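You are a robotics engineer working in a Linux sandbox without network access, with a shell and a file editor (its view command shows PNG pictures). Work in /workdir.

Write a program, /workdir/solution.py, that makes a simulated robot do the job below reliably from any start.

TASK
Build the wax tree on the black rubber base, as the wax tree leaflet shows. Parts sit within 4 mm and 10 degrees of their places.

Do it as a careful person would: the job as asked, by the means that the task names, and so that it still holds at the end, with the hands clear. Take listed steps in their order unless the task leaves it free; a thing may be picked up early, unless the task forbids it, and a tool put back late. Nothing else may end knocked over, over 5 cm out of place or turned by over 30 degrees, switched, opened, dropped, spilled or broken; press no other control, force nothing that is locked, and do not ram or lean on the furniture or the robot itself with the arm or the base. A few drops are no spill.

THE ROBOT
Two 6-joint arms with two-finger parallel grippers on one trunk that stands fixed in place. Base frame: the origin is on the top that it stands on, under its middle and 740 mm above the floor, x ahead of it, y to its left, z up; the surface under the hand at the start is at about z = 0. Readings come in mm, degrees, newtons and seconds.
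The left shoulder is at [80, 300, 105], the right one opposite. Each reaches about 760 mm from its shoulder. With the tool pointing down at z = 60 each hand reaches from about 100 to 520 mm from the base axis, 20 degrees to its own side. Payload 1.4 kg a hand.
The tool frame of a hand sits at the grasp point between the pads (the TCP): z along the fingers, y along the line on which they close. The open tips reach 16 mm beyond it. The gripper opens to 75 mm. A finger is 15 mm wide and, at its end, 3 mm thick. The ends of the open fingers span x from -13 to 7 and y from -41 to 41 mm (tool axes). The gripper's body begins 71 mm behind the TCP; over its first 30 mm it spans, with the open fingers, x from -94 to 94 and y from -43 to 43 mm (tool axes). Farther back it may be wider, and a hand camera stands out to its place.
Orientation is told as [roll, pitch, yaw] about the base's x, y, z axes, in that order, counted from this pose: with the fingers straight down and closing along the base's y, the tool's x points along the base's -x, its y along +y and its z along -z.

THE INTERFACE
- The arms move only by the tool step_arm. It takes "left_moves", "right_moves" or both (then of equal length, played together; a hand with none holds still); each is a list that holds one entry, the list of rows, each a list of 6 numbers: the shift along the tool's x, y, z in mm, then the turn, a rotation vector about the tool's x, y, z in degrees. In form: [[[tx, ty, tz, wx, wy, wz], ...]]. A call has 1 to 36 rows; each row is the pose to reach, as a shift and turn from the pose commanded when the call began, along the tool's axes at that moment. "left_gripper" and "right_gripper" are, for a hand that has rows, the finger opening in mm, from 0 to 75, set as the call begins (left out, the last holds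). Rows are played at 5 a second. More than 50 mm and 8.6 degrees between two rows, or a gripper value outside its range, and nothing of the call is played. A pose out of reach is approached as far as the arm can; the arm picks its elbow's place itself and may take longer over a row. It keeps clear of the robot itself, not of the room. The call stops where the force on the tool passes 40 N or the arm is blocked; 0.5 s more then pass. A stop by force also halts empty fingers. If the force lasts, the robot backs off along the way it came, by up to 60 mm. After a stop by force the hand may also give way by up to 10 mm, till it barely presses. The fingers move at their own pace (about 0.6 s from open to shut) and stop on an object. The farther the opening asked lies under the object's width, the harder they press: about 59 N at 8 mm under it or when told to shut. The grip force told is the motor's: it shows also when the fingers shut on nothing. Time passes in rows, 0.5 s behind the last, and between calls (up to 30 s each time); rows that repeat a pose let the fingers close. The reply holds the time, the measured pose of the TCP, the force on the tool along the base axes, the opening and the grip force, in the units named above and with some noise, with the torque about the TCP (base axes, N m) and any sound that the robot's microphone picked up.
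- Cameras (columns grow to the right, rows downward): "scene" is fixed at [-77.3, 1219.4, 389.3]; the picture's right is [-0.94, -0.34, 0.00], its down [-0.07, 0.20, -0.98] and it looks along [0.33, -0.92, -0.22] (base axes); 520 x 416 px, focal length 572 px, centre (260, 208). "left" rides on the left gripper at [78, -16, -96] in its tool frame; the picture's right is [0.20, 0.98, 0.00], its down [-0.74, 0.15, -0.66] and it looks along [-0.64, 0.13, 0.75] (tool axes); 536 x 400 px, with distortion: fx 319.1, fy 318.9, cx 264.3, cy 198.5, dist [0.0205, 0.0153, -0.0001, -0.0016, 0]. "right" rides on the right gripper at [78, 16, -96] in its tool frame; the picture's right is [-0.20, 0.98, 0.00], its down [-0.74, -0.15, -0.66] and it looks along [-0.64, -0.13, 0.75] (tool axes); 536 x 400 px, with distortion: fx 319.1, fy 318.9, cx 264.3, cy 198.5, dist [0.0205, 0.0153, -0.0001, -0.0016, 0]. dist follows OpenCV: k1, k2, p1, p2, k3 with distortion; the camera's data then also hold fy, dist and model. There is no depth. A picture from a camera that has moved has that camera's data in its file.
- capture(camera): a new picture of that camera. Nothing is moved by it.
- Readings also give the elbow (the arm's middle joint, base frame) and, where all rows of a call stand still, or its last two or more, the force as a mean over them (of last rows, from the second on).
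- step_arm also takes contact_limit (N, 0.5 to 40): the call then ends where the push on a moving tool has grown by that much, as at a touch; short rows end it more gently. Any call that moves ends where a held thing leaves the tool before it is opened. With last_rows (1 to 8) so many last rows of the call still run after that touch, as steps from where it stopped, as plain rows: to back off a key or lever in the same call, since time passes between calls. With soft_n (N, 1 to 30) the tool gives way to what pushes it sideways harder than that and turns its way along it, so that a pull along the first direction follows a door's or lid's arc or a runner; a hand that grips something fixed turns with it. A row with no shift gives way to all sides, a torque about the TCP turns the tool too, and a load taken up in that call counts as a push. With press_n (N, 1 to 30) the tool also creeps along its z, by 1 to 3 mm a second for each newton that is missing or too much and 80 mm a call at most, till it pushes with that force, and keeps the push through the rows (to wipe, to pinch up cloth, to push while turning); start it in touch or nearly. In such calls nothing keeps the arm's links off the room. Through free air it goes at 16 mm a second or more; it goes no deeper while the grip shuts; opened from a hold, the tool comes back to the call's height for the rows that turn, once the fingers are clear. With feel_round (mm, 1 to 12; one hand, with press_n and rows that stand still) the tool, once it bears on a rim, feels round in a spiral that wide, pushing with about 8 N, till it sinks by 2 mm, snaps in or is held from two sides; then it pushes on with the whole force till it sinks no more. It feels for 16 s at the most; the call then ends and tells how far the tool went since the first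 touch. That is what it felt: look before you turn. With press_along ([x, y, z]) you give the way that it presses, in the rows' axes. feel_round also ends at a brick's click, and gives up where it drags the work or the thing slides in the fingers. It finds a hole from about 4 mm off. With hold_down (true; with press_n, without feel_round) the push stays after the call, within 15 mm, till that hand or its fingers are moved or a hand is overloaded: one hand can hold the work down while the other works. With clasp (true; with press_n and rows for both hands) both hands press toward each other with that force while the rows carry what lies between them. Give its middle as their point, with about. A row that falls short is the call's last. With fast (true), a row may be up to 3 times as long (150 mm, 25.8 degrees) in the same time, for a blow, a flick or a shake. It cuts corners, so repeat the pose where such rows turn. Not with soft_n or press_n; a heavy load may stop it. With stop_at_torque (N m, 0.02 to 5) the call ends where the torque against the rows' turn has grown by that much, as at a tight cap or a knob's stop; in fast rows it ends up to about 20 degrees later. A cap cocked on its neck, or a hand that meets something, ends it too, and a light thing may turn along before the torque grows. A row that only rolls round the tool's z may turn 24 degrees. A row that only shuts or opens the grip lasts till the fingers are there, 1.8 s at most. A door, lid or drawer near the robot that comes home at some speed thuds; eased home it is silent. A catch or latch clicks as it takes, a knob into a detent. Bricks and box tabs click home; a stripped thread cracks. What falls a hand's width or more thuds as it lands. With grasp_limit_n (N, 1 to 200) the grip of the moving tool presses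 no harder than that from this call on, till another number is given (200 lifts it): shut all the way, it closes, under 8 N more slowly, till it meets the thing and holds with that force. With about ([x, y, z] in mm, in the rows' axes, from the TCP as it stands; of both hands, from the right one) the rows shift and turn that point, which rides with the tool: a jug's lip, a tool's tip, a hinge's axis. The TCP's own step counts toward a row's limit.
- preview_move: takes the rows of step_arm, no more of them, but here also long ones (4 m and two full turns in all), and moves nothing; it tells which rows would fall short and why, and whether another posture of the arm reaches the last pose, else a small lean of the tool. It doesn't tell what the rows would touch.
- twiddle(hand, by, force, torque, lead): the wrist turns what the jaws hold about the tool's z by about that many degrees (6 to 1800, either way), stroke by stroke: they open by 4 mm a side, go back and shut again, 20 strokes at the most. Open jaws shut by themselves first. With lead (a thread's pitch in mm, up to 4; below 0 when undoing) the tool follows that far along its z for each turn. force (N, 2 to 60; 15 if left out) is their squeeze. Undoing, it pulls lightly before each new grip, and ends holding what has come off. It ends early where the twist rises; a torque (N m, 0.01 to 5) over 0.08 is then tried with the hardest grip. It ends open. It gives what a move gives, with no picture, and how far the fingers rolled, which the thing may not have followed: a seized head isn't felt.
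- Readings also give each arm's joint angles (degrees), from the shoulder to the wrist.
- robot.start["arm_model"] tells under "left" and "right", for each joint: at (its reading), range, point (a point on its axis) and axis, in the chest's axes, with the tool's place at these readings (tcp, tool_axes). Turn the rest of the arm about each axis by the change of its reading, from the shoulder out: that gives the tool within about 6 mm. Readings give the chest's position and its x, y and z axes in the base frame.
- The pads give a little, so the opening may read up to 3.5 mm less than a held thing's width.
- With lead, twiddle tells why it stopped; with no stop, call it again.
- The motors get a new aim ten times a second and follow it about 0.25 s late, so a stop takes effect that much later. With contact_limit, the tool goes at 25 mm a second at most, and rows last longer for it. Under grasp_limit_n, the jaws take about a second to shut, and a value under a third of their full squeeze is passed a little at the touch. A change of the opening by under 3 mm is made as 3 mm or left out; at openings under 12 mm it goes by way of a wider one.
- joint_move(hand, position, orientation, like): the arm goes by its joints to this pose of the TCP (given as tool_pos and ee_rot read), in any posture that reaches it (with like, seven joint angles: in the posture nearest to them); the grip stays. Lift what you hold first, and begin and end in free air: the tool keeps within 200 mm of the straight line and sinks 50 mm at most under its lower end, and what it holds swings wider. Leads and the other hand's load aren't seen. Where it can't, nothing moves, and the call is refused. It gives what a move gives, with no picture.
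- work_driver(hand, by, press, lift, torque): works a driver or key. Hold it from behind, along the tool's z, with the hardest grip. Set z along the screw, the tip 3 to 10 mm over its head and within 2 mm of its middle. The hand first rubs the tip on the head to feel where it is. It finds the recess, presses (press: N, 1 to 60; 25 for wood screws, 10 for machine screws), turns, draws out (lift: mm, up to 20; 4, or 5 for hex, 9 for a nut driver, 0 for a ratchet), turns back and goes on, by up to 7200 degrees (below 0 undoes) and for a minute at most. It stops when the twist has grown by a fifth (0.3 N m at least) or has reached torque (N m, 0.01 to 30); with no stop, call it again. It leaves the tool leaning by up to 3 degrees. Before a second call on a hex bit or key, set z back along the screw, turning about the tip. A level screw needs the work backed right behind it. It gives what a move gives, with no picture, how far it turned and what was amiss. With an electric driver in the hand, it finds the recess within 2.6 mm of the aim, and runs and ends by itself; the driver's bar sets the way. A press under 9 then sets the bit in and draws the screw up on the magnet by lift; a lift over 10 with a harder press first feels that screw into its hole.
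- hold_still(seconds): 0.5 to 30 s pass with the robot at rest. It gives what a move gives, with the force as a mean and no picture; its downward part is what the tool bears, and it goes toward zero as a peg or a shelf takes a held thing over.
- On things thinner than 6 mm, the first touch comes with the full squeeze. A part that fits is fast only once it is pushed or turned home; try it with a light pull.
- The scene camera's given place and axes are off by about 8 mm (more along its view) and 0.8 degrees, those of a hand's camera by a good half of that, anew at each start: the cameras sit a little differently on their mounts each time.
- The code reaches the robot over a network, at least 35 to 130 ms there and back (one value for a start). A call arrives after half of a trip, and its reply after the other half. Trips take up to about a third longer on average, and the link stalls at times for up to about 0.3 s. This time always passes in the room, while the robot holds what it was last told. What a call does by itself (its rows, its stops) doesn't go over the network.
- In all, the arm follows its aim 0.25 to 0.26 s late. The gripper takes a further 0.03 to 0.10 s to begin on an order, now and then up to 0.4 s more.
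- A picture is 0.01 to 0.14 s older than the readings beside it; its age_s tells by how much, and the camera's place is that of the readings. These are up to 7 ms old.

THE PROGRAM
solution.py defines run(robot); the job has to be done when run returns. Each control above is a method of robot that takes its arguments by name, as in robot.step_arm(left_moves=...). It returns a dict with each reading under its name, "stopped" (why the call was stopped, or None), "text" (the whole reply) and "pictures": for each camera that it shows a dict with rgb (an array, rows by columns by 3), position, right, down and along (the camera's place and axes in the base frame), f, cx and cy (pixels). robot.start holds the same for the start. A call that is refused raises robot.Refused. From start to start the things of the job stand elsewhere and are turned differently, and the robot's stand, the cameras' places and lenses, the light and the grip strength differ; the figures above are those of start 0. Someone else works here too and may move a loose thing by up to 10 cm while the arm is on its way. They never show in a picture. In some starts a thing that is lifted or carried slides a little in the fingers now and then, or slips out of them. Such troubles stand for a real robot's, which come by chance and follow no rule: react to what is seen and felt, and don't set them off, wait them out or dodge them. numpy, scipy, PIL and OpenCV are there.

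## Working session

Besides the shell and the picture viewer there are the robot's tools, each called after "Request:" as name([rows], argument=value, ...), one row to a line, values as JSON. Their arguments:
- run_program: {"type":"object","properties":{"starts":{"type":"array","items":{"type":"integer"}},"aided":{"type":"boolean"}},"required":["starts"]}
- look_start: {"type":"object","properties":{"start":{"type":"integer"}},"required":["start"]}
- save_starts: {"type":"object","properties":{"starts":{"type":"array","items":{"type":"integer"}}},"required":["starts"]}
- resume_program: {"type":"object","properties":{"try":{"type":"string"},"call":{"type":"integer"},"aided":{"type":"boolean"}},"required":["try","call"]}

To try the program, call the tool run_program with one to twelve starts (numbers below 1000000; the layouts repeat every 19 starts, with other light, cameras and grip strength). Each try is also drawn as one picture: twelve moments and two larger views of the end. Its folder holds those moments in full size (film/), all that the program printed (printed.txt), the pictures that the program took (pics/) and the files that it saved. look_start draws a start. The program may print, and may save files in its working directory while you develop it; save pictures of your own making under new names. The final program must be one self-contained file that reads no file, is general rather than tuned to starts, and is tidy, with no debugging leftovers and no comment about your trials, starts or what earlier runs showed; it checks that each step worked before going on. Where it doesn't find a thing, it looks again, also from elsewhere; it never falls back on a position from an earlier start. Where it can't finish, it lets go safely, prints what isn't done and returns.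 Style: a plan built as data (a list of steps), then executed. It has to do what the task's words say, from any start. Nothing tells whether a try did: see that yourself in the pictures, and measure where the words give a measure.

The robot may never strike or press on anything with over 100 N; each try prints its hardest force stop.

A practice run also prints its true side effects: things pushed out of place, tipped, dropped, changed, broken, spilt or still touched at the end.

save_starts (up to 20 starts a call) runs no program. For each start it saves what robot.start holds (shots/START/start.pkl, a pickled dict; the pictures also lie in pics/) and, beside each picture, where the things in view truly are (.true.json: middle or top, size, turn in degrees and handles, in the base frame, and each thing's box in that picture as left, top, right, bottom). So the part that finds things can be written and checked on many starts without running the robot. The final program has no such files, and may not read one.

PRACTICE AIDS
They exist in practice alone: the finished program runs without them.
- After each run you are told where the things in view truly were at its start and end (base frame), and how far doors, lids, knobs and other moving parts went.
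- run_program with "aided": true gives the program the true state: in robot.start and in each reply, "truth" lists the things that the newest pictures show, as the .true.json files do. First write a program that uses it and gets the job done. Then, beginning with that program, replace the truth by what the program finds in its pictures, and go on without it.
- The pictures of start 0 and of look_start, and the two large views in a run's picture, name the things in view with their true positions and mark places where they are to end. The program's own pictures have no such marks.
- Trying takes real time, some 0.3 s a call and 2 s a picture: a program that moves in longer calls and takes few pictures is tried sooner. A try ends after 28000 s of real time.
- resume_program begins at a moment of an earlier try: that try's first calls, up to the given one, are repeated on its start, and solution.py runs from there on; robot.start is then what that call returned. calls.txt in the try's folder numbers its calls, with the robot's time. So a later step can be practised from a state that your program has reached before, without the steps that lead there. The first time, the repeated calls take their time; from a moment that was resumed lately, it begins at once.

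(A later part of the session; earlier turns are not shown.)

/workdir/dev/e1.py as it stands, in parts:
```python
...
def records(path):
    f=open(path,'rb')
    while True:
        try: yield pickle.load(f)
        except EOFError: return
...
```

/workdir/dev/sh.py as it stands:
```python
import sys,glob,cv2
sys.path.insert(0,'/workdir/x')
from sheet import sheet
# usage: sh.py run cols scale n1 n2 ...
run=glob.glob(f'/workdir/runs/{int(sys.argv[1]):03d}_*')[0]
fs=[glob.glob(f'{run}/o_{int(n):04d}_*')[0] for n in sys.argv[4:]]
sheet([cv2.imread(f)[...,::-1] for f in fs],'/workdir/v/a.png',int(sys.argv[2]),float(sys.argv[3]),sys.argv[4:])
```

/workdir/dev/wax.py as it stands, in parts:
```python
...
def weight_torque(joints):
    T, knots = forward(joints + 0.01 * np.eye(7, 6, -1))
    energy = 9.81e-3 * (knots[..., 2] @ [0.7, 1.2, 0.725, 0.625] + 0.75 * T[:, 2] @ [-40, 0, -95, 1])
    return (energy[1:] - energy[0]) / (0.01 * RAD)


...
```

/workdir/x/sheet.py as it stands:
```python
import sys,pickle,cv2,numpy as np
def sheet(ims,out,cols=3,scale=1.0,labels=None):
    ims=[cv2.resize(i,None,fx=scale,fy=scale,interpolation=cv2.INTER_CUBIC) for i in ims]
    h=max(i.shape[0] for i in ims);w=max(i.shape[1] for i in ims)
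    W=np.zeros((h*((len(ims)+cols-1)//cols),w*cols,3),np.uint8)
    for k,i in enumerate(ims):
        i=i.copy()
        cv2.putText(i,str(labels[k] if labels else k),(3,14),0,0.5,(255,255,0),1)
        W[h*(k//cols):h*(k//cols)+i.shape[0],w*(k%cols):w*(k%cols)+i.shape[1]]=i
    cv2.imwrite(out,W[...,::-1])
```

```bash
cd /workdir && awk '/CHECKPOINT/{f=1} f' runs/016_start19/printed.txt | grep -v '^ *$' | sed -E 's/ (cr|dr|st)[01]\.[0-9]+\/[0-9]+\/[0-9]+//g; s/ base \[.*//' | cut -c1-130 | awk '/look l/{skip=1} /look r/{skip=0} {print}' | grep -v 'look\|error' | head -300
```

```text
CHECKPOINT 27
COSTS [np.float64(10.1)] 0.25406718254089355
TRANSFER left button(153.8,176.8,-0.0 y0 l0.1 e2 m0) 19 10.000000000000028
      glide left [-54. -26. 130.  71.  -8.  46.] err [ 0.34  0.38  0.19  0.06 -0.12 -0.15] [153. 181.  97.] F [0.4 0.2 0.8]
      glide left [-54. -26. 137.  63.  -8.  46.] err [ 0.23 -0.17  0.03  0.48 -0.16 -0.13] [152. 181.  66.] F [ 0.1 -0.8  1.3]
      glide left [-54. -24. 143.  56.  -8.  46.] err [ 0.24  0.54 -0.    0.61 -0.23 -0.15] [152. 182.  35.] F [ 0.5 -1.6  0.4]
      nudge [ 0.    0.74 -0.   -0.98  0.    0.42] got [-0.03  1.19  0.01 -0.97  0.01  0.56]
      grip (0,) 17.5 28.2
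      glide left [-54. -25. 132.  69.  -9.  47.] err [-0.09 -0.5   0.27 -0.22  0.04  0.09] [153. 180.  88.] F [ 0.   1.3 -0.6]
in hand [-0.35 -0.53  0.97 -0.22  1.14  0.76]
      glide right [  0. -28. 110.  84.   0.   0.] err [-0.01 -0.45  0.08 -0.04 -0.01 -0.4 ] [ 207. -301.  190.] F [-0.2 -0.6  0.6]
      glide left [-38.  35.  63.  74.  -0.   4.] err [-0.05 -0.27  0.4  -0.11 -0.11  0.31] [386.  40. 102.] F [-1.5  1.9 -1.1]
      in seat [-2.17  2.3  60.95  0.52 -0.03 -0.73] sd [0.91 0.92 0.41]
      glide right [ 17. -11. 124.  42.  51. -59.] err [-0.27  0.29  0.01  0.19 -0.5   0.18] [ 308. -120.  122.] F [0.4 0.2 0.2]
      in seat [-2.13  2.33 60.93  0.56 -0.07 -0.74] sd [0.92 0.89 0.35]
      in seat [-2.24  2.37 61.28  0.6  -0.15 -0.76] sd [0.93 0.91 0.23]
      glide left [-38.  35.  72.  65.  -0.   4.] err [-0.11  0.18  0.13  0.2   0.07  0.14] [387.  41.  64.] F [ 0.3 -0.4 -0.7]
      in seat [-0.11  1.95 23.    0.5  -0.15 -0.19] sd [0.77 0.21 0.26]
      in seat [-0.13  2.01 23.1   0.51 -0.19 -0.18] sd [0.79 0.15 0.18]
      nudge [ 0.    0.74 -0.71  0.    0.    0.46] got [-0.03  0.33 -0.49  0.08 -0.1   0.62]
      in seat [ 0.17  0.32 22.6   0.47 -0.19 -0.77] sd [0.17 0.19 0.22]
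      in seat [ 0.16  0.36 22.71  0.46 -0.23 -0.76] sd [0.18 0.16 0.17]
      nudge [ 0.    0.24 -0.   -0.28  0.   -0.19] got [-0.05  0.02 -0.01 -0.52  0.01 -0.22]
      in seat [-0.43 -2.05 22.66 -0.05 -0.1  -0.53] sd [0.8  0.23 0.21]
      in seat [-0.44 -2.04 22.67 -0.05 -0.12 -0.54] sd [0.8  0.21 0.16]
      nudge [0.   0.24 0.   0.23 0.   0.11] got [-0.07  0.29  0.07  0.29  0.    0.01]
      in seat [-0.06  0.13 20.31  0.6  -0.24 -0.54] sd [0.11 0.16 0.2 ]
      in seat [-0.06  0.19 20.43  0.62 -0.27 -0.56] sd [0.12 0.13 0.16]
      nudge [ 0.    0.    0.   -0.15  0.    0.  ] got [-0.04  0.07 -0.1   0.02  0.01 -0.01]
      in seat [-0.11 -0.11 20.41  0.58 -0.24 -0.56] sd [0.11 0.16 0.19]
      in seat [-0.11 -0.05 20.52  0.58 -0.27 -0.56] sd [0.1  0.14 0.16]
      nudge [ 0.   0.   0.  -0.1  0.   0. ] got [ 0.05 -0.02  0.02 -0.17 -0.02  0.02]
      in seat [-0.17 -0.87 20.36  0.4  -0.2  -0.59] sd [0.35 0.16 0.19]
      in seat [-0.16 -0.8  20.49  0.4  -0.23 -0.6 ] sd [0.33 0.14 0.16]
      SINK 6.0 [ 0.01  0.58  0.08 -0.02 -0.02  0.01] F [ 0.3 -0.5  0. ]
      in seat [ 0.03 -0.04 15.94  0.86 -0.43 -0.59] sd [0.13 0.33 0.26]
      in seat [ 0.03 -0.07 15.91  0.83 -0.45 -0.64] sd [0.13 0.23 0.23]
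      PRESS 4 [ 0.    0.4   2.98 -3.38 -0.   -0.  ] got [ 0.    0.1   3.31 -3.47  0.    0.  ] F [-0.1 -0.9  6. ]
      in seat [-0.    0.27  1.2   0.59 -0.48 -0.73] sd [0.2  0.37 0.28]
      in seat [ 0.02  0.2   1.04  0.55 -0.51 -0.7 ] sd [0.19 0.37 0.28]
      PRESS 9 [ 0.    0.03  0.18 -0.22 -0.   -0.  ] got [ 0.05 -0.04  0.09 -0.05 -0.09  0.09] F [ 0.2 -1.   5.9]
      in seat [-0.22  0.37  1.29  0.53 -0.34 -0.78] sd [0.24 0.38 0.31]
      in seat [-0.2   0.3   1.13  0.46 -0.39 -0.77] sd [0.23 0.38 0.3 ]
      PRESS 15 [ 0.    0.04  0.2  -0.24  0.    0.  ] got [ 0.02 -0.15  0.08 -0.1  -0.19  0.  ] F [ 0.8  1.  11.8]
      in seat [-0.4   0.58  2.05  0.49 -0.25 -0.8 ] sd [0.3  0.4  0.32]
      in seat [-0.38  0.51  1.94  0.48 -0.24 -0.75] sd [0.28 0.39 0.31]
      PRESS 22 [ 0.    0.06  0.34 -0.4  -0.   -0.  ] got [-0.07 -0.49  1.1  -1.01 -0.09 -0.28] F [ 0.4 -0.5 21.7]
      in seat [-0.23  0.29  1.51  0.34 -0.39 -0.52] sd [0.23 0.4  0.33]
      in seat [ 0.51  0.57  1.52  0.36 -0.44 -0.42] sd [1.   0.59 0.33]
      grip (30,) 29.6 0.1
      in seat [ 0.04  0.49  0.93 -0.29 -0.14  5.  ] sd [0.24 0.38 0.42]
      in seat [ 0.14  0.51  0.89 -0.26 -0.34 -1.48] sd [0.24 0.38 0.42]
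      glide left [-38.  35.  66.  72.  -1.   4.] err [-0.03  0.73  1.08 -0.61  0.    0.06] [384.  41.  81.] F [-2.3  1.8 -2.4]
      in seat [ 0.06  0.33  0.9  -0.31 -0.26 10.94] sd [0.2  0.3  0.38]
      in seat [ 0.12  0.23  0.56  0.11 -0.26  7.37] sd [0.2  0.23 0.18]
CHECKPOINT 88
COSTS [np.float64(6.1)] 0.2167072296142578
TRANSFER left wheel(289.1,267.0,0.0 y51 l0.1 e5 m0) 19 25.00000000000003
      glide left [ -1. -17. 123.  61. -22.  58.] err [-0.13 -0.23  0.08  0.05  0.37 -0.4 ] [285. 271. 108.] F [-0.9 -0.5  0.3]
      glide left [ -1. -16. 130.  53. -22.  58.] err [-0.23  0.58  0.03  0.32  0.32  0.06] [284. 271.  71.] F [ 1.2  0.6 -0.7]
      glide left [ -1. -14. 136.  46. -22.  58.] err [-0.21  0.73  0.12  0.41  0.25  0.14] [283. 271.  41.] F [-0.6 -0.1 -0.5]
      nudge [ 0.    0.    0.   -0.79  0.    0.  ] got [-0.1   0.01 -0.   -1.21  0.04  0.01]
      nudge [ 0.    0.    0.    0.41  0.   -0.15] got [-0.02 -0.02 -0.01  0.67  0.02 -0.21]
      grip (0,) 18.2 27.0
      glide left [ -1. -16. 125.  59. -21.  58.] err [ 0.   -0.21  0.38 -0.08  0.01 -0.02] [283. 271.  96.] F [-0.5 -1.  -0.8]
in hand [ 0.08 -0.98  0.31 -0.61 -0.25  0.  ]
      glide left [-37.  20.  80.  58.  -7.  15.] err [ 0.13 -0.12  0.53 -0.13 -0.04  0.16] [384.  44. 132.] F [0.  0.1 0.3]
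      in seat [ 1.27  2.3  52.52  0.51 -0.04  0.02] sd [0.96 0.7  0.28]
      in seat [ 1.23  2.28 52.49  0.51 -0.07  0.03] sd [0.94 0.66 0.25]
      in seat [ 1.26  2.35 52.54  0.44  0.01 -0.01] sd [0.97 0.62 0.15]
      glide left [-37.  20.  89.  50.  -7.  15.] err [ 0.08 -0.06  0.21  0.38 -0.06  0.12] [383.  44.  97.] F [-0.8  0.1 -0.5]
      in seat [ 1.25  2.87 16.73  0.54 -0.05  0.04] sd [1.14 0.55 0.21]
      in seat [ 1.25  2.8  16.66  0.58  0.01  0.05] sd [1.11 0.52 0.13]
      nudge [ 0.    1.06 -0.86  0.    0.   -0.96] got [ 0.03  0.71  0.02  0.    0.01 -0.75]
      in seat [ 0.62  3.73 11.85  1.36  0.19  0.76] sd [1.46 0.33 0.2 ]
      in seat [ 0.62  3.68 11.79  1.38  0.23  0.75] sd [1.44 0.3  0.13]
      nudge [ 0.    0.36 -0.86  0.    0.   -0.17] got [ 0.01  0.35 -0.56 -0.02 -0.   -0.1 ]
      in seat [ 0.2   1.15 12.31  1.19  0.25  0.85] sd [0.47 0.21 0.18]
      in seat [ 0.21  1.12 12.29  1.19  0.29  0.86] sd [0.46 0.17 0.12]
      nudge [ 0.   -0.2   0.   -0.29  0.    0.  ] got [ 0.04 -0.01  0.03 -0.19  0.02  0.01]
      in seat [ 0.09  0.29 12.42  1.01  0.28  0.88] sd [0.17 0.19 0.18]
      in seat [ 0.11  0.3  12.44  0.97  0.32  0.87] sd [0.17 0.15 0.11]
      nudge [ 0.   -0.2   0.   -0.12  0.    0.  ] got [-0.04 -0.08 -0.04 -0.13 -0.03  0.01]
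      in seat [-0.04 -0.58 13.26  0.72  0.36  0.87] sd [0.26 0.19 0.17]
      in seat [-0.03 -0.58 13.27  0.73  0.37  0.88] sd [0.26 0.14 0.11]
      SINK 5.8 [ 0.01  0.74 -0.05  0.03  0.01 -0.  ] F [-0.3  0.9 -0.6]
      in seat [0.04 0.   8.61 1.38 0.39 0.89] sd [0.18 0.3  0.24]
      in seat [0.04 0.01 8.57 1.41 0.39 0.89] sd [0.17 0.2  0.14]
      PRESS 4 [ 0.    0.22  1.65 -1.87 -0.    0.  ] got [ 0.09 -0.1   2.17 -2.42  0.1  -0.02] F [0.9 0.  4.1]
      in seat [ 0.3  -0.25 -0.24  1.08  0.32  0.86] sd [0.27 0.33 0.27]
      in seat [ 0.31 -0.22 -0.19  1.26  0.31  0.73] sd [0.26 0.27 0.18]
      grip (30,) 30.0 0.1
      in seat [ 0.26 -0.26 -0.33  0.21  0.05  0.76] sd [0.22 0.39 0.28]
      in seat [ 0.25 -0.23 -0.29  0.36 -0.03 -2.35] sd [0.18 0.25 0.18]
      glide left [-36.  21.  80.  58.  -7.  14.] err [ 0.01  0.5   0.57 -0.47 -0.01  0.02] [386.  42. 123.] F [-0.9 -0.3  0.4]
      in seat [ 0.25 -0.23 -0.29  0.25 -0.01 -1.22] sd [0.17 0.23 0.17]
      in seat [ 0.24 -0.24 -0.3   0.23 -0.03 -1.03] sd [0.16 0.22 0.16]
CHECKPOINT 134
COSTS [np.float64(9.2), np.float64(11.0), np.float64(9.1), np.float64(10.3), np.float64(10.6)] 0.10695481300354004
TRANSFER right ring(294.7,-174.5,5.0 y84 l0.1 e2 m0) 6 19.99999999999997
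      glide right [ 25.  -7. 114.  62.  17. -56.] err [-0.13  0.44  0.06  0.06  0.38 -0.31] [ 294. -177.  104.] F [ 0.5 -0.9 -0.3]
      glide right [ 25.  -6. 121.  54.  17. -56.] err [-0.16  0.61 -0.24  0.42  0.1  -0.07] [ 294. -178.   71.] F [0.7 0.3 0.6]
      glide right [ 25.  -4. 126.  47.  17. -56.] err [-0.12  0.38  0.03  0.31  0.13  0.07] [ 293. -179.   42.] F [ 0.  -0.5 -0.7]
      nudge [ 0.    0.42 -0.   -0.51  0.13 -0.5 ] got [-0.06  0.56 -0.04 -0.9   0.02 -0.64]
      nudge [ 0.    0.   -0.    0.33  0.    0.82] got [-0.07  0.04  0.03  0.59 -0.    0.6 ]
      nudge [ 0.   -0.    0.    0.    0.29 -1.61] got [-0.02 -0.03 -0.01  0.    0.43 -1.51]
      grip (0,) 7.6 42.5
      glide right [ 25.  -6. 116.  60.  18. -58.] err [-0.    0.03  0.31 -0.2  -0.   -0.08] [ 294. -178.   94.] F [-0.1  0.2 -0.6]
in hand [-0.08 -0.91  0.69 -1.05 -0.44  0.27]
      glide left [  0. -28. 110.  84.   0.   0.] err [ 0.09 -0.5   0.08 -0.22 -0.1   0.29] [211. 299. 192.] F [-1.5 -0.6  0. ]
      glide right [ 45.  33.  59.  81.  20. -86.] err [-0.05 -0.22 -0.04  0.17 -0.32  0.41] [367.  13. 131.] F [0.7 0.4 0.8]
      in seat [ 1.36 -1.59 54.64 -6.18 -0.43 -0.18] sd [0.47 0.22 0.42]
      glide left [-36. -28. 114.  74.   5.  -4.] err [ 0.18  0.37  0.47  0.05 -0.22  0.21] [209. 200. 173.] F [ 1.9  0.4 -0.9]
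      glide left [-72. -26. 138.  20.  31. -25.] err [ 0.27  0.4   0.51  0.42 -0.62  0.28] [210.  36. 123.] F [ 1.2 -0.4  0.8]
      in seat [ 1.35 -1.6  54.65 -6.23 -0.62 -0.46] sd [1.07 0.61 0.73]
      in seat [ 1.17 -1.51 54.66 -6.07 -0.56 -0.74] sd [0.66 0.47 0.22]
      glide right [ 45.  40.  56.  84.  20. -87.] err [-0.01 -0.54  0.58 -0.21 -0.06  0.07] [368.  14.  94.] F [-0.5 -1.4 -0.5]
      in seat [-0.02  0.54 17.34 -0.26  0.15  0.06] sd [0.35 0.12 0.31]
      in seat [-0.14  0.58 17.4  -0.2   0.2  -0.06] sd [0.18 0.09 0.14]
      nudge [ 0.    0.74  0.    0.    0.   -1.76] got [-0.13  0.09  0.04 -0.04  0.08 -1.52]
      in seat [-0.2  -0.71 16.73 -0.61  0.15  1.42] sd [0.24 0.11 0.22]
      in seat [-0.2  -0.7  16.7  -0.62  0.17  1.45] sd [0.16 0.09 0.13]
      nudge [ 0.    0.64  0.    0.    0.   -0.28] got [-0.01  0.54 -0.03  0.02 -0.03 -0.3 ]
      in seat [-0.22 -0.53 12.89 -0.17  0.17  1.75] sd [0.21 0.11 0.2 ]
      in seat [-0.25 -0.51 12.91 -0.16  0.19  1.7 ] sd [0.15 0.09 0.13]
      nudge [ 0.   -0.    0.    0.    0.   -0.03] got [ 0.02 -0.01 -0.    0.01 -0.06  0.01]
      in seat [-0.23 -0.51 12.92 -0.14  0.19  1.7 ] sd [0.2  0.1  0.19]
      in seat [-0.25 -0.5  12.93 -0.15  0.21  1.7 ] sd [0.14 0.08 0.13]
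      nudge [ 0.    0.    0.    0.    0.   -0.04] got [ 0.01  0.   -0.01 -0.01  0.    0.  ]
      in seat [-0.23 -0.53 12.92 -0.13  0.19  1.69] sd [0.19 0.1  0.18]
      in seat [-0.25 -0.51 12.94 -0.14  0.21  1.7 ] sd [0.13 0.08 0.12]
      nudge [ 0.    0.    0.    0.    0.   -0.03] got [ 0.01  0.   -0.   -0.    0.    0.  ]
      in seat [-0.24 -0.52 12.98 -0.14  0.17  1.7 ] sd [0.18 0.09 0.18]
      in seat [-0.24 -0.52 12.97 -0.14  0.19  1.73] sd [0.13 0.07 0.12]
      SINK 7.5 [ 0.07  0.47  0.02  0.05 -0.01 -0.01] F [-0.7 -2.1 -0.1]
      in seat [-0.51 -0.06  9.72  0.4   0.74  1.61] sd [0.42 0.13 0.25]
      in seat [-0.45 -0.08  9.71  0.41  0.66  1.67] sd [0.29 0.1  0.17]
      SINK -3.0 [-0.   -0.08  0.01 -0.01  0.    0.01] F [-0.1  0.2 -0.9]
      in seat [-0.56 -0.07  9.7   0.44  0.87  1.67] sd [0.3  0.11 0.21]
      in seat [-0.52 -0.08  9.69  0.44  0.82  1.73] sd [0.23 0.09 0.15]
      nudge [ 0.   -0.31  0.    0.    0.14  0.  ] got [-0.06  0.    0.    0.    0.2  -0.02]
      in seat [-0.07 -0.07  9.71  0.47  0.73  1.73] sd [0.25 0.1  0.19]
      in seat [-0.06 -0.07  9.71  0.46  0.68  1.8 ] sd [0.2  0.08 0.14]
      nudge [ 0.   -0.32  0.    0.    0.   -0.09] got [-0.04  0.   -0.01 -0.01 -0.   -0.17]
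      in seat [-0.07 -0.27  9.68  0.39  0.74  2.01] sd [0.23 0.1  0.18]
      in seat [-0.07 -0.27  9.71  0.41  0.73  2.03] sd [0.18 0.08 0.13]
      nudge [ 0.   -0.32  0.    0.    0.    0.12] got [ 0.02 -0.03 -0.03 -0.   -0.03  0.01]
      in seat [-0.1  -0.26  9.85  0.41  0.77  2.05] sd [0.21 0.09 0.17]
      in seat [-0.08 -0.27  9.84  0.41  0.76  2.07] sd [0.16 0.07 0.12]
      nudge [ 0.  -0.3  0.   0.   0.   0.1] got [0. 0. 0. 0. 0. 0.]
      in seat [-0.05 -0.27  9.81  0.42  0.77  2.07] sd [0.2  0.09 0.17]
      in seat [-0.07 -0.26  9.83  0.42  0.76  2.11] sd [0.16 0.07 0.12]
      nudge [ 0.  -0.3  0.   0.   0.   0. ] got [ 0.   -0.01  0.01  0.01 -0.    0.  ]
      in seat [-0.09 -0.24  9.83  0.44  0.78  2.11] sd [0.19 0.09 0.16]
      in seat [-0.09 -0.25  9.83  0.44  0.77  2.13] sd [0.15 0.07 0.12]
      nudge [ 0.  -0.3  0.   0.   0.   0. ] got [-0.05 -0.12  0.    0.02  0.04 -0.  ]
      in seat [-0.08 -0.43 11.09  0.25  0.68  2.12] sd [0.18 0.09 0.16]
      in seat [-0.05 -0.44 11.05  0.26  0.67  2.12] sd [0.14 0.07 0.11]
      SINK 5.6 [-0.03  0.37  0.02 -0.02 -0.01 -0.02] F [-1.4 -1.3 -0.3]
      in seat [ 0.04 -0.12  8.56  0.62  0.71  1.98] sd [0.54 0.14 0.25]
      in seat [-0.   -0.11  8.58  0.64  0.64  2.08] sd [0.33 0.11 0.17]
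      SINK -3.0 [-0.04 -0.06 -0.   -0.08 -0.01  0.01] F [ 1.2  1.  -0.3]
      in seat [ 0.03 -0.13  8.54  0.64  0.72  2.06] sd [0.34 0.11 0.2 ]
      in seat [-0.02 -0.12  8.58  0.64  0.68  2.14] sd [0.25 0.09 0.15]
      nudge [ 0.   -0.47  0.    0.    0.    0.1 ] got [-0.   -0.14 -0.    0.03  0.    0.21]
      in seat [-0.06 -0.05  9.47  0.62  0.86  1.94] sd [0.27 0.1  0.19]
      in seat [-0.08 -0.04  9.49  0.61  0.81  1.99] sd [0.21 0.08 0.14]
      nudge [ 0.   -0.35  0.    0.    0.   -0.13] got [ 0.01 -0.27 -0.01  0.07 -0.   -0.2 ]
      in seat [-0.   -0.42 11.78  0.26  0.54  2.06] sd [0.23 0.1  0.18]
      in seat [ 0.   -0.43 11.76  0.27  0.56  2.08] sd [0.17 0.08 0.12]
      SINK 6.3 [ 0.08  0.39 -0.01 -0.01 -0.04  0.08] F [-1.7 -1.7 -0.6]
      in seat [-0.18 -0.03  9.32  0.75  1.03  2.11] sd [0.43 0.14 0.25]
      in seat [-0.1  -0.05  9.32  0.71  0.79  2.24] sd [0.3  0.11 0.17]
      SINK -3.0 [ 0.05 -0.07 -0.   -0.02  0.01 -0.01] F [ 1.1  0.1 -0.9]
      in seat [-0.08 -0.05  9.33  0.7   0.85  2.16] sd [0.3  0.11 0.21]
      in seat [-0.04 -0.06  9.29  0.69  0.8   2.2 ] sd [0.23 0.09 0.15]
      nudge [ 0.   -0.37  0.    0.    0.    0.  ] got [-0.03 -0.21 -0.    0.01  0.03  0.02]
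      in seat [-0.03 -0.26 10.92  0.44  0.7   2.17] sd [0.52 0.41 0.41]
      in seat [-0.01 -0.31 10.93  0.44  0.72  2.22] sd [0.37 0.24 0.2 ]
      nudge [ 0.    0.    0.    0.    0.   -0.04] got [ 0.05  0.01  0.   -0.    0.02 -0.08]
      in seat [ 0.02 -0.3  10.95  0.42  0.65  2.19] sd [0.22 0.1  0.18]
      in seat [ 0.01 -0.29 10.97  0.42  0.67  2.23] sd [0.17 0.08 0.12]
      SINK 5.5 [ 0.03  0.51 -0.02 -0.03 -0.05  0.08] F [-0.4 -0.5  0.3]
      in seat [0.27 0.11 7.29 0.84 0.24 2.09] sd [0.49 0.14 0.25]
      in seat [-0.04  0.18  7.36  0.95  0.66  2.13] sd [0.32 0.11 0.17]
      PRESS 4 [ 0.   -0.22  2.04 -1.83  0.    0.  ] got [ 0.01 -0.02  2.52 -1.86  0.01 -0.  ] F [0.6 1.3 4. ]
      in seat [-0.09  2.22 -3.28  1.44  0.6   2.1 ] sd [0.76 0.23 0.37]
      in seat [ 0.1   2.16 -3.41  1.43  0.5   2.11] sd [0.69 0.21 0.27]
TROUBLE the wheel is not where it should be
```

```bash
cd /workdir && grep -v '^ *$' runs/016_start19/printed.txt | tail -14 | cut -c1-200; python3 dev/sh.py 16 2 0.9 225 226 229 230
```

```text
      in seat [ 0.02 -0.3  10.95  0.42  0.65  2.19] sd [0.22 0.1  0.18] base [388.37  38.06   0.11  -0.05  -0.06   0.53]
223 t213.1 look l ba0.99/76/0 wh0.97/90/1 ri*0.94/35/1 cr0.97/38/0 cr1.00/37/1 ri0.91/46/0 cr1.00/33/1 ri0.93/44/0 cr0.90/29/1 ri0.62/40/1
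      in seat [ 0.01 -0.29 10.97  0.42  0.67  2.23] sd [0.17 0.08 0.12] base [388.37  38.05   0.11  -0.05  -0.06   0.68]
      SINK 5.5 [ 0.03  0.51 -0.02 -0.03 -0.05  0.08] F [-0.4 -0.5  0.3]
225 t215.3 look r wh0.73/226/0 ba0.86/95/2 ri*0.84/45/1 wh0.88/59/0 dr0.81/27/0 dr0.78/27/3 st0.55/40/3
      in seat [0.27 0.11 7.29 0.84 0.24 2.09] sd [0.49 0.14 0.25] base [388.4   38.16   0.11  -0.05  -0.06   0.57]
226 t215.3 look l ba0.99/76/1 wh0.95/88/1 ri*0.94/31/2 cr0.95/38/1 cr1.00/37/1 ri0.91/47/0 cr1.00/33/1 ri0.91/44/1 cr0.90/29/0 ri0.71/41/0
      in seat [-0.04  0.18  7.36  0.95  0.66  2.13] sd [0.32 0.11 0.17] base [388.35  38.06   0.12  -0.05  -0.06   0.67]
      PRESS 4 [ 0.   -0.22  2.04 -1.83  0.    0.  ] got [ 0.01 -0.02  2.52 -1.86  0.01 -0.  ] F [0.6 1.3 4. ]
229 t218.7 look r whMISS ba0.82/100/0 ri*0.76/29/1 wh0.89/57/2 dr0.82/28/0 dr0.72/29/2 st0.66/41/2
      in seat [-0.09  2.22 -3.28  1.44  0.6   2.1 ] sd [0.76 0.23 0.37] base [388.37  38.02   0.12  -0.05  -0.06   0.69]
230 t218.7 look l ba1.00/76/0 ri*0.90/20/1 cr0.97/38/1 cr1.00/37/1 ri0.89/47/0 cr1.00/33/1 ri0.95/44/1 cr0.90/29/0 ri0.71/42/1 whMISS
      in seat [ 0.1   2.16 -3.41  1.43  0.5   2.11] sd [0.69 0.21 0.27] base [388.34  38.03   0.12  -0.05  -0.06   0.71]
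TROUBLE the wheel is not where it should be
```

View /workdir/v/a.png

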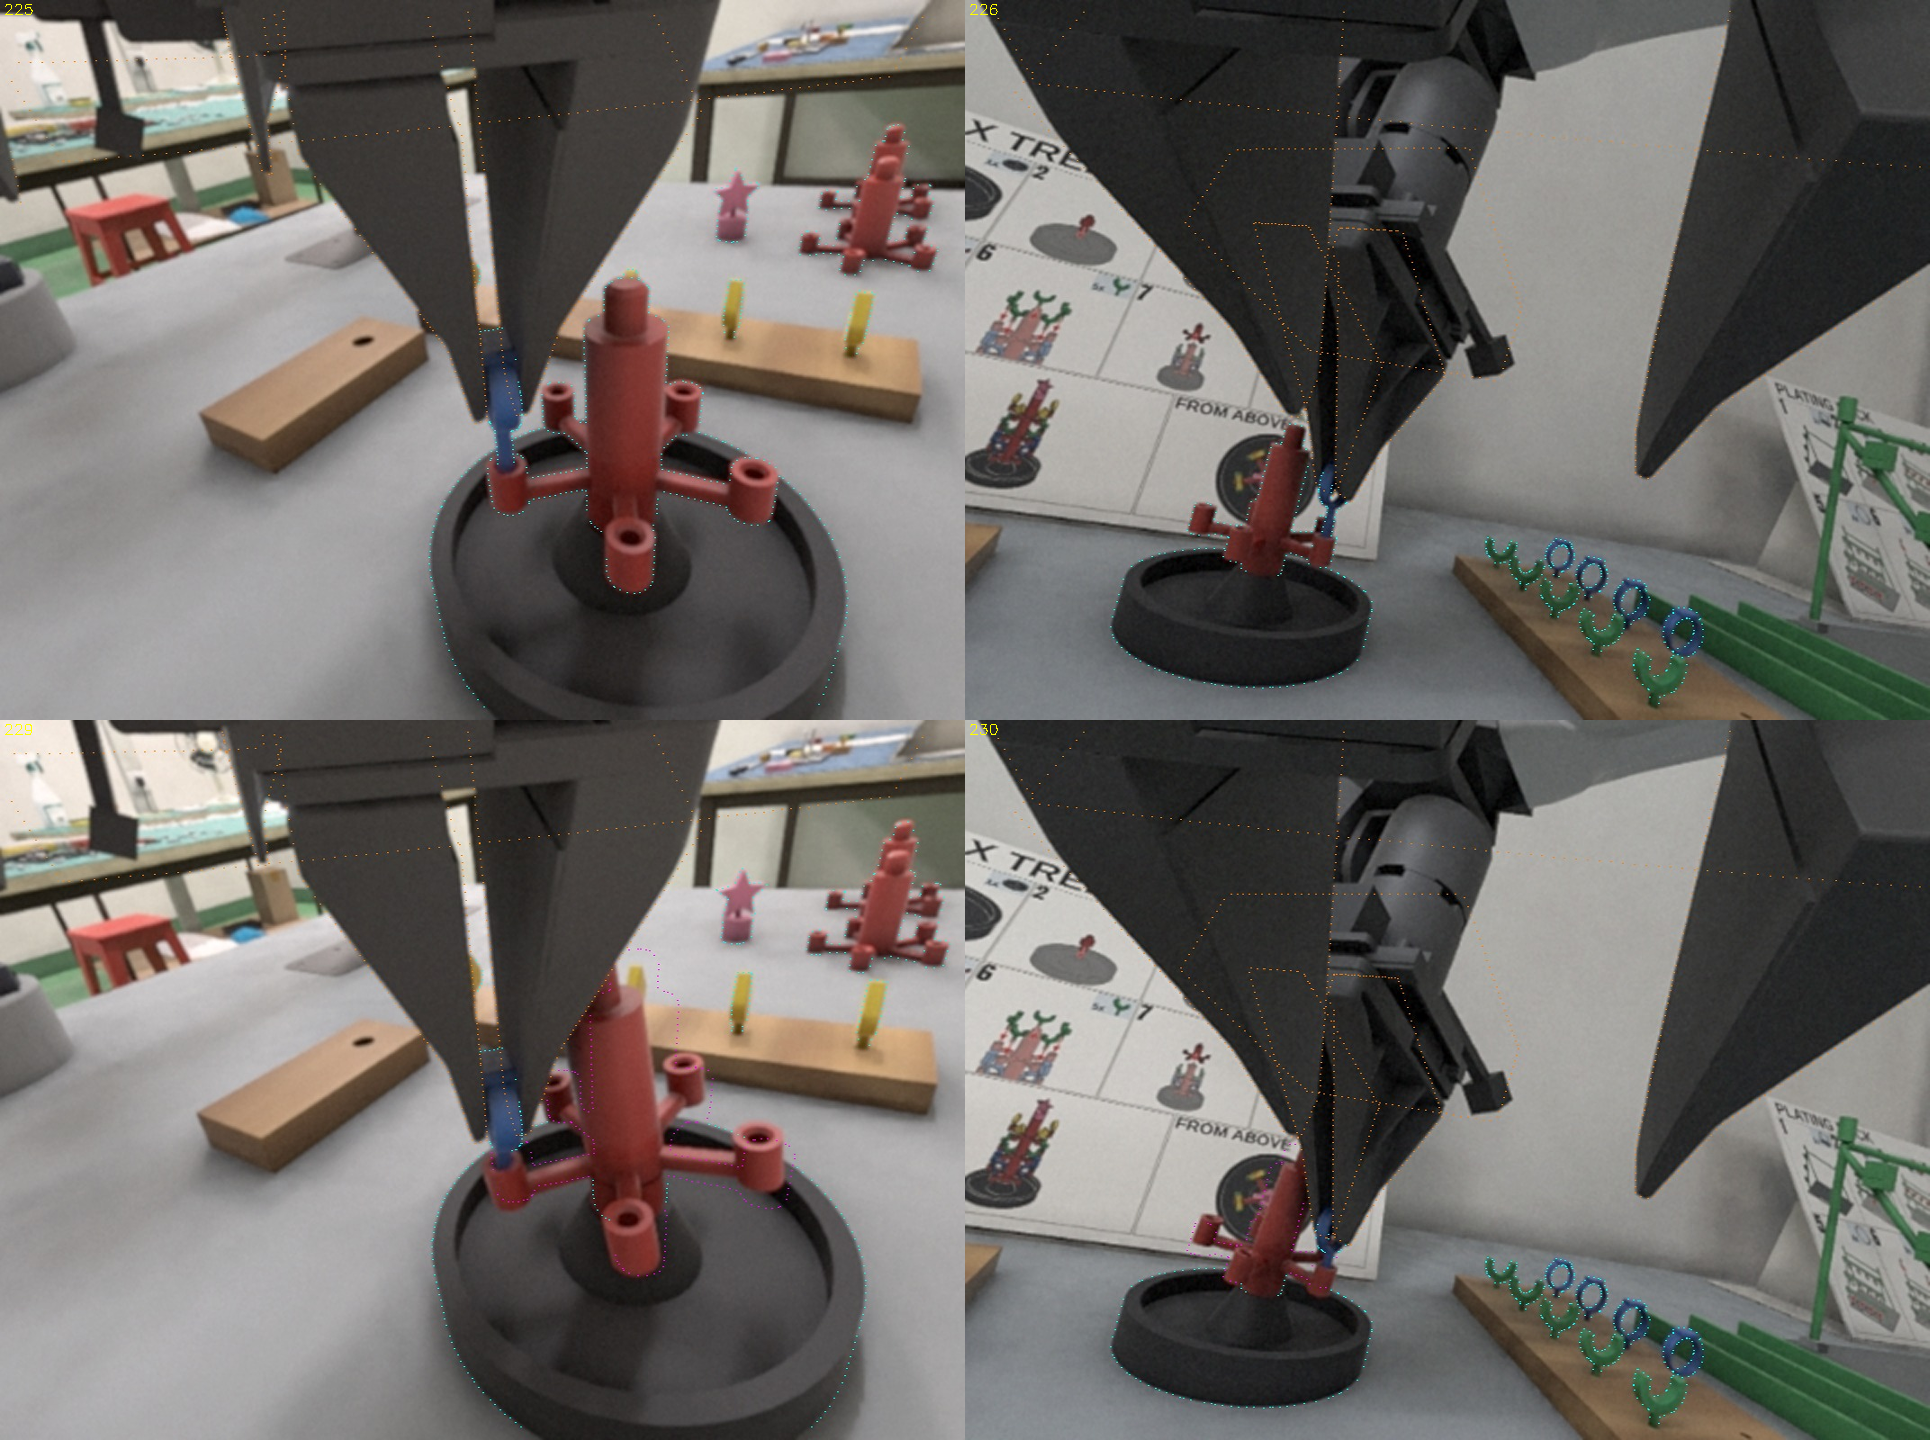

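```bash
cd /workdir/dev && ls ../runs ../x; cat > t3.py <<'E'
from util import *
L=list(records('../runs/016_start19/moves.pkl'))
for j in (1,2,3):
    print('joint',j+1)
    rows=[]
    for e in L:
        if e['tag'] in('glide','sink') and abs(e['q1'][j]-e['q0'][j])>.3:
            s=np.sign(e['rows'][-2][j]-e['rows'][-1][j])
            if s: rows.append((weight_torque(e['q1'])[j],s,(e['rows'][-2][j]-e['q1'][j])*s,e['q1'][j]-e['q0'][j],e['side']=='right'))
    rows=np.array(sorted(rows))
    for sd in 0,1:
      for s in -1,1:
        r=rows[(rows[:,1]==s)&(rows[:,4]==sd)];print(' side',sd,'dir',s,' '.join(f'{a:.1f}:{c:.2f}({d:.0f})' for a,_,c,d,_ in r))
E
OMP_NUM_THREADS=1 python3 t3.py
```

```text
../runs:
002_start0
003_start0
004_start0
005_start0
005_start19
006_start19
007_start19
008_start19
009_start19
010_start5
011_start5
012_start19
013_start19
014_start19
015_start19
016_start19

../x:
__pycache__
arm.pkl
armfit.py
ba.pkl
ba.py
eng.py
fing.py
fr.py
fr2.py
init.pkl
init.py
k.py
lib.py
link.pkl
link.py
sheet.py
top.py
joint 2
 side 0 dir -1 -6.7:1.17(-16) -6.3:1.15(-14) -3.9:1.06(-16) -3.0:0.89(-3) -2.9:0.87(-53) -2.8:0.64(-9) -1.6:0.60(-3) -1.1:0.79(-21) -1.1:0.60(-49)
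 side 0 dir 1 -10.4:1.37(1) -10.3:1.37(61) -8.8:1.18(1) -8.6:1.22(36) -8.6:0.98(12) -3.9:0.84(9) -3.2:0.37(2) -3.1:0.52(2) -2.5:0.70(1) -1.7:0.56(2) -1.6:0.72(2) -1.5:0.73(1)
 side 1 dir -1 -6.7:1.51(-16) -6.7:1.21(-0) -6.3:1.54(-1) -5.8:1.24(-3) -4.5:1.13(-3) -1.1:0.65(-33)
 side 1 dir 1 -10.8:1.34(1) -10.7:1.49(0) -10.7:1.57(0) -10.7:1.65(0) -10.6:1.64(6) -9.9:1.32(39) -4.6:0.72(1) -4.6:0.49(1) -4.5:0.66(4) -4.1:0.81(18)
joint 3
 side 0 dir -1 -5.7:1.53(-45) -5.7:1.57(-10) -5.5:1.38(-10) -5.4:1.20(-4) -5.3:1.40(-69) -5.3:2.08(-9) -5.3:1.27(-11) -5.2:1.28(-6) -5.2:1.01(-2)
 side 0 dir 1 -6.2:0.49(24) -5.7:0.79(8) -5.5:0.92(57) -5.4:0.53(5) -5.4:0.97(7) -5.4:0.87(9) -5.3:0.81(21) -5.3:0.96(4) -5.3:0.97(7) -5.2:0.88(6) -5.2:0.92(30) -5.1:1.00(6) -5.1:1.13(16) -5.1:0.75(7) -5.0:0.98(19)
 side 1 dir -1 -5.4:1.06(-10) -5.4:1.31(-10) -5.3:0.96(-58) -5.2:1.58(-2)
 side 1 dir 1 -5.7:0.99(14) -5.3:1.24(6) -5.3:0.99(7) -5.2:0.97(6) -5.2:0.92(10) -5.1:0.79(4) -5.0:1.09(15)
joint 4
 side 0 dir -1 -1.0:1.27(-54) -0.5:0.72(-1) -0.5:1.23(-8) -0.4:0.90(-9) -0.3:0.90(-10) -0.3:1.17(-8) -0.3:1.26(-7) -0.2:1.03(-8) -0.2:1.05(-9) -0.1:1.33(-7) -0.1:0.91(-13) -0.1:1.46(-7) 0.1:1.03(-1) 0.1:1.03(-2)
 side 0 dir 1 -0.5:1.32(11) -0.4:1.07(26) -0.3:0.82(4) -0.3:0.93(13) -0.2:0.85(2) -0.2:0.85(2) -0.2:0.96(6) -0.1:1.46(10) -0.1:1.07(14) 0.2:0.79(8)
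 side 1 dir -1 -0.5:1.04(-42) -0.2:1.16(-7) -0.2:1.27(-7) -0.2:0.75(-1) 0.1:0.78(-2)
 side 1 dir 1 -0.4:0.89(5) -0.3:0.79(19) -0.2:1.05(13) -0.2:0.68(22) -0.0:1.06(2) 0.2:0.67(1)
```

```bash
cd /workdir && for r in 006 007 008 009 010 011 012 013; do echo "== $r"; wc -l runs/${r}_*/printed.txt; done; cat runs/007_*/solution.py | tail -32; cat x/fr2.py; head -c 1500 runs/007_*/printed.txt
```

```text
== 006
61 runs/006_start19/printed.txt
== 007
20 runs/007_start19/printed.txt
== 008
91 runs/008_start19/printed.txt
== 009
61 runs/009_start19/printed.txt
== 010
16 runs/010_start5/printed.txt
== 011
61 runs/011_start5/printed.txt
== 012
58 runs/012_start19/printed.txt
== 013
8 runs/013_start19/printed.txt
import sys; sys.path.insert(0,'/workdir/x')
from lib import *
import time
def run(robot):
    log=[]
    L=Arm(robot,'left',log);R=Arm(robot,'right',log)
    L.jm(tool([330,300,150],0,10));R.jm(tool([330,-300,150],0,10))
    R.jlin(tool([290,-90,260],70,62))
    for p,yaw,tilt in [([300,70,120],-20,0),([300,70,120],-65,0),([330,70,130],-110,0),([330,110,120],25,0),([330,120,120],65,0),([330,30,170],-100,50),([330,30,200],-100,85),([380,70,190],-30,70)]:
        if not L.jlin(tool(p,yaw,tilt)): continue
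        for g in (75,30,6):
            L.rows([L.cmd]*2,grip=g);L.last=robot.hold_still(seconds=0.5);R.last=L.last
            L.cap(g,'right');L.cap(g,'left');L.show()
    for g in (50,30,18,12,6,0):
        R.rows([R.cmd]*2,grip=g);R.cap(g);R.show()
    pickle.dump(log,open('log.pkl','wb'))
    print('\n'*60+' '*3000)
from eng import *
import lib
rec=pickle.load(open('../runs/011_start5/log.pkl','rb'))
im=np.full((900,1800,3),255,np.uint8)
for h,mode,m0,c0,a,m1,c1,dt in rec:
    for j in range(6):
        x0=j*300+10;y0=mode*300+270
        cv2.line(im,(x0,y0),(x0+280,y0),(200,200,200));cv2.line(im,(x0+100,y0),(x0+100,y0-250),(200,200,200));cv2.line(im,(x0+200,y0),(x0+200,y0-125),(200,200,200))
        col={('left',1):(0,0,255),('left',-1):(0,160,255),('right',1):(255,0,0),('right',-1):(0,160,0)}[h,np.sign(a[j])]
        cv2.circle(im,(int(x0+100*abs(a[j])),int(y0-250*(m1-m0)[j]*np.sign(a[j]))),2,col,-1)
print([np.mean([r[-1] for r in rec if r[1]==m]) for m in range(3)])
cv2.imwrite('../v/a.png',im)
# stiffness from the force readings
L=pickle.load(open('../runs/005_start19/log.pkl','rb'))
D=[];Tq=[]
for l in L:
    h=l['h'];q=lib.fuse(h,l['T'],lib.jq(h,l['read']));F=lib.fk(h,q)
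    J=np.array([six_of(inv(F)@lib.fk(h,q+.01*e))/.01 for e in np.eye(6)]).T
    R=F[:3,:3];Tq.append(J[:3].T@R.T@l['read'][h+'_contact_force']/RAD/1000+J[3:].T@R.T@l['read'][h+'_moment']);D.append(q-lib.ik(h,l['cmd']))
D=np.array(D);Tq=np.array(Tq)
for j in range(6):
    p=np.polyfit(D[:,j],Tq[:,j],1);print(j,p[0]/RAD,p[1],np.std(Tq[:,j]-np.polyval(p,D[:,j])))
Traceback (most recent call last):
  File "solution.py", line 8, in run
    R.jlin(tool([290,-90,260],70,62))
    ~~~~~~^^^^^^^^^^^^^^^^^^^^^^^^^^^
  File "/workdir/x/lib.py", line 68, in jlin
    for i in range(0,len(Ts),20): s.rows(Ts[i:i+20],**k)
                                  ~~~~~~^^^^^^^^^^^^^^^^
  File "/workdir/x/lib.py", line 52, in rows
    s.last=s.r.step_arm(**k);s.cmd=Ts[-1]
           ~~~~~~~~~~~~^^^^^
Refused: row 7 steps farther than a row can; nothing moved
```

```bash
cd /workdir && cat runs/010_*/solution.py | tail -22;  cat runs/011_*/solution.py | tail -24; cd x && python3 fr2.py
```

```text
    rec=[];arms=[]
    for h,T in(('left',tool([360,110,110],-45,25)),('right',tool([350,-160,150],35,30))):
        A=Arm(robot,h,[]);home=tool([330,-300*SG[h],150],0,10)
        A.jm(home);A.jlin(T);A.q0=ik(h,T);arms.append(A)
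    rng=np.random.default_rng(1)
    def play(qs,**k):
        for A,q in zip(arms,qs):
            k[A.h+'_moves']=[[[float(v) for v in six(inv(A.cmd)@fk(A.h,x))] for x in q]];A.cmd=fk(A.h,q[-1]);A.c=q[-1]
        r=robot.step_arm(**k)
        for A in arms: A.last=r;A.m=fuse(A.h,A.meas(),jq(A.h,r))
    play([[A.q0] for A in arms])
    for mode in(0,1,2):
        for k in range(100):
            qs=[];pre=[]
            for A in arms:
                s=np.where(rng.normal(size=6)*1.0>A.m-A.q0,1,-1);fr=np.array([.55,1.15,1.1,.9,.7,.8])
                a=s*fr*rng.uniform(.8,(2.1,2.5,1.7)[mode],6)
                qs.append([A.m+x for x in([a,0*a],[-s*fr*.6,a,-s*fr*.6,0*a],[a,a,0*a])[mode]]);pre.append((A.m,A.c,a))
            t=arms[0].last['time_s'];play(qs)
            for A,p in zip(arms,pre): rec.append((A.h,mode,*p,A.m,A.c,A.last['time_s']-t))
    pickle.dump(rec,open('log.pkl','wb'))
    print('\n'*60+' '*3000)
from lib import *
def run(robot):
    rec=[];arms=[]
    for h,T in(('left',tool([360,110,110],-45,25)),('right',tool([350,-160,150],35,30))):
        A=Arm(robot,h,[]);home=tool([330,-300*SG[h],150],0,10)
        A.jm(home);A.jlin(T);A.q0=ik(h,T);arms.append(A)
    rng=np.random.default_rng(1)
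    def play(qs,**k):
        for A,q in zip(arms,qs):
            k[A.h+'_moves']=[[[float(v) for v in six(inv(A.cmd)@fk(A.h,x))] for x in q]];A.cmd=fk(A.h,q[-1]);A.c=q[-1]
        r=robot.step_arm(**k)
        for A in arms: A.last=r;A.m=fuse(A.h,A.meas(),jq(A.h,r))
    play([[A.q0] for A in arms])
    for mode in(0,1,2):
        for k in range(100):
            qs=[];pre=[]
            for A in arms:
                s=np.where(rng.normal(size=6)*1.0>A.m-A.q0,1,-1);fr=np.array([.55,1.15,1.1,.9,.7,.8])
                a=s*fr*rng.uniform(.8,(2.2,2.8,2.5)[mode],6)
                qs.append([A.m+x for x in([a,0*a],[-s*fr*.6,a,-s*fr*.6,0*a],[a,0*a])[mode]]);pre.append((A.m,A.c,a))
            t=arms[0].last['time_s'];play(qs,**({'fast':True} if mode else {}))
            for A,p in zip(arms,pre): rec.append((A.h,mode,*p,A.m,A.c,A.last['time_s']-t))
    pickle.dump(rec,open('log.pkl','wb'))
    print('\n'*60+' '*3000)
[np.float64(0.975), np.float64(1.365), np.float64(0.966)]
0 20.903141710980268 0.034017428118843125 0.2143775159075799
1 -13.474596893253157 0.046597551190506056 0.31720154035010234
2 48.54625627399655 -0.0004484436244037588 0.38067805432668883
3 -31.731925609632228 0.08497967036548265 0.4909447940507188
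4 -1.077257083466937 0.004963784050445839 0.10503024322358465
5 1.79525216936139 0.005787286556134238 0.07986948226443234
```

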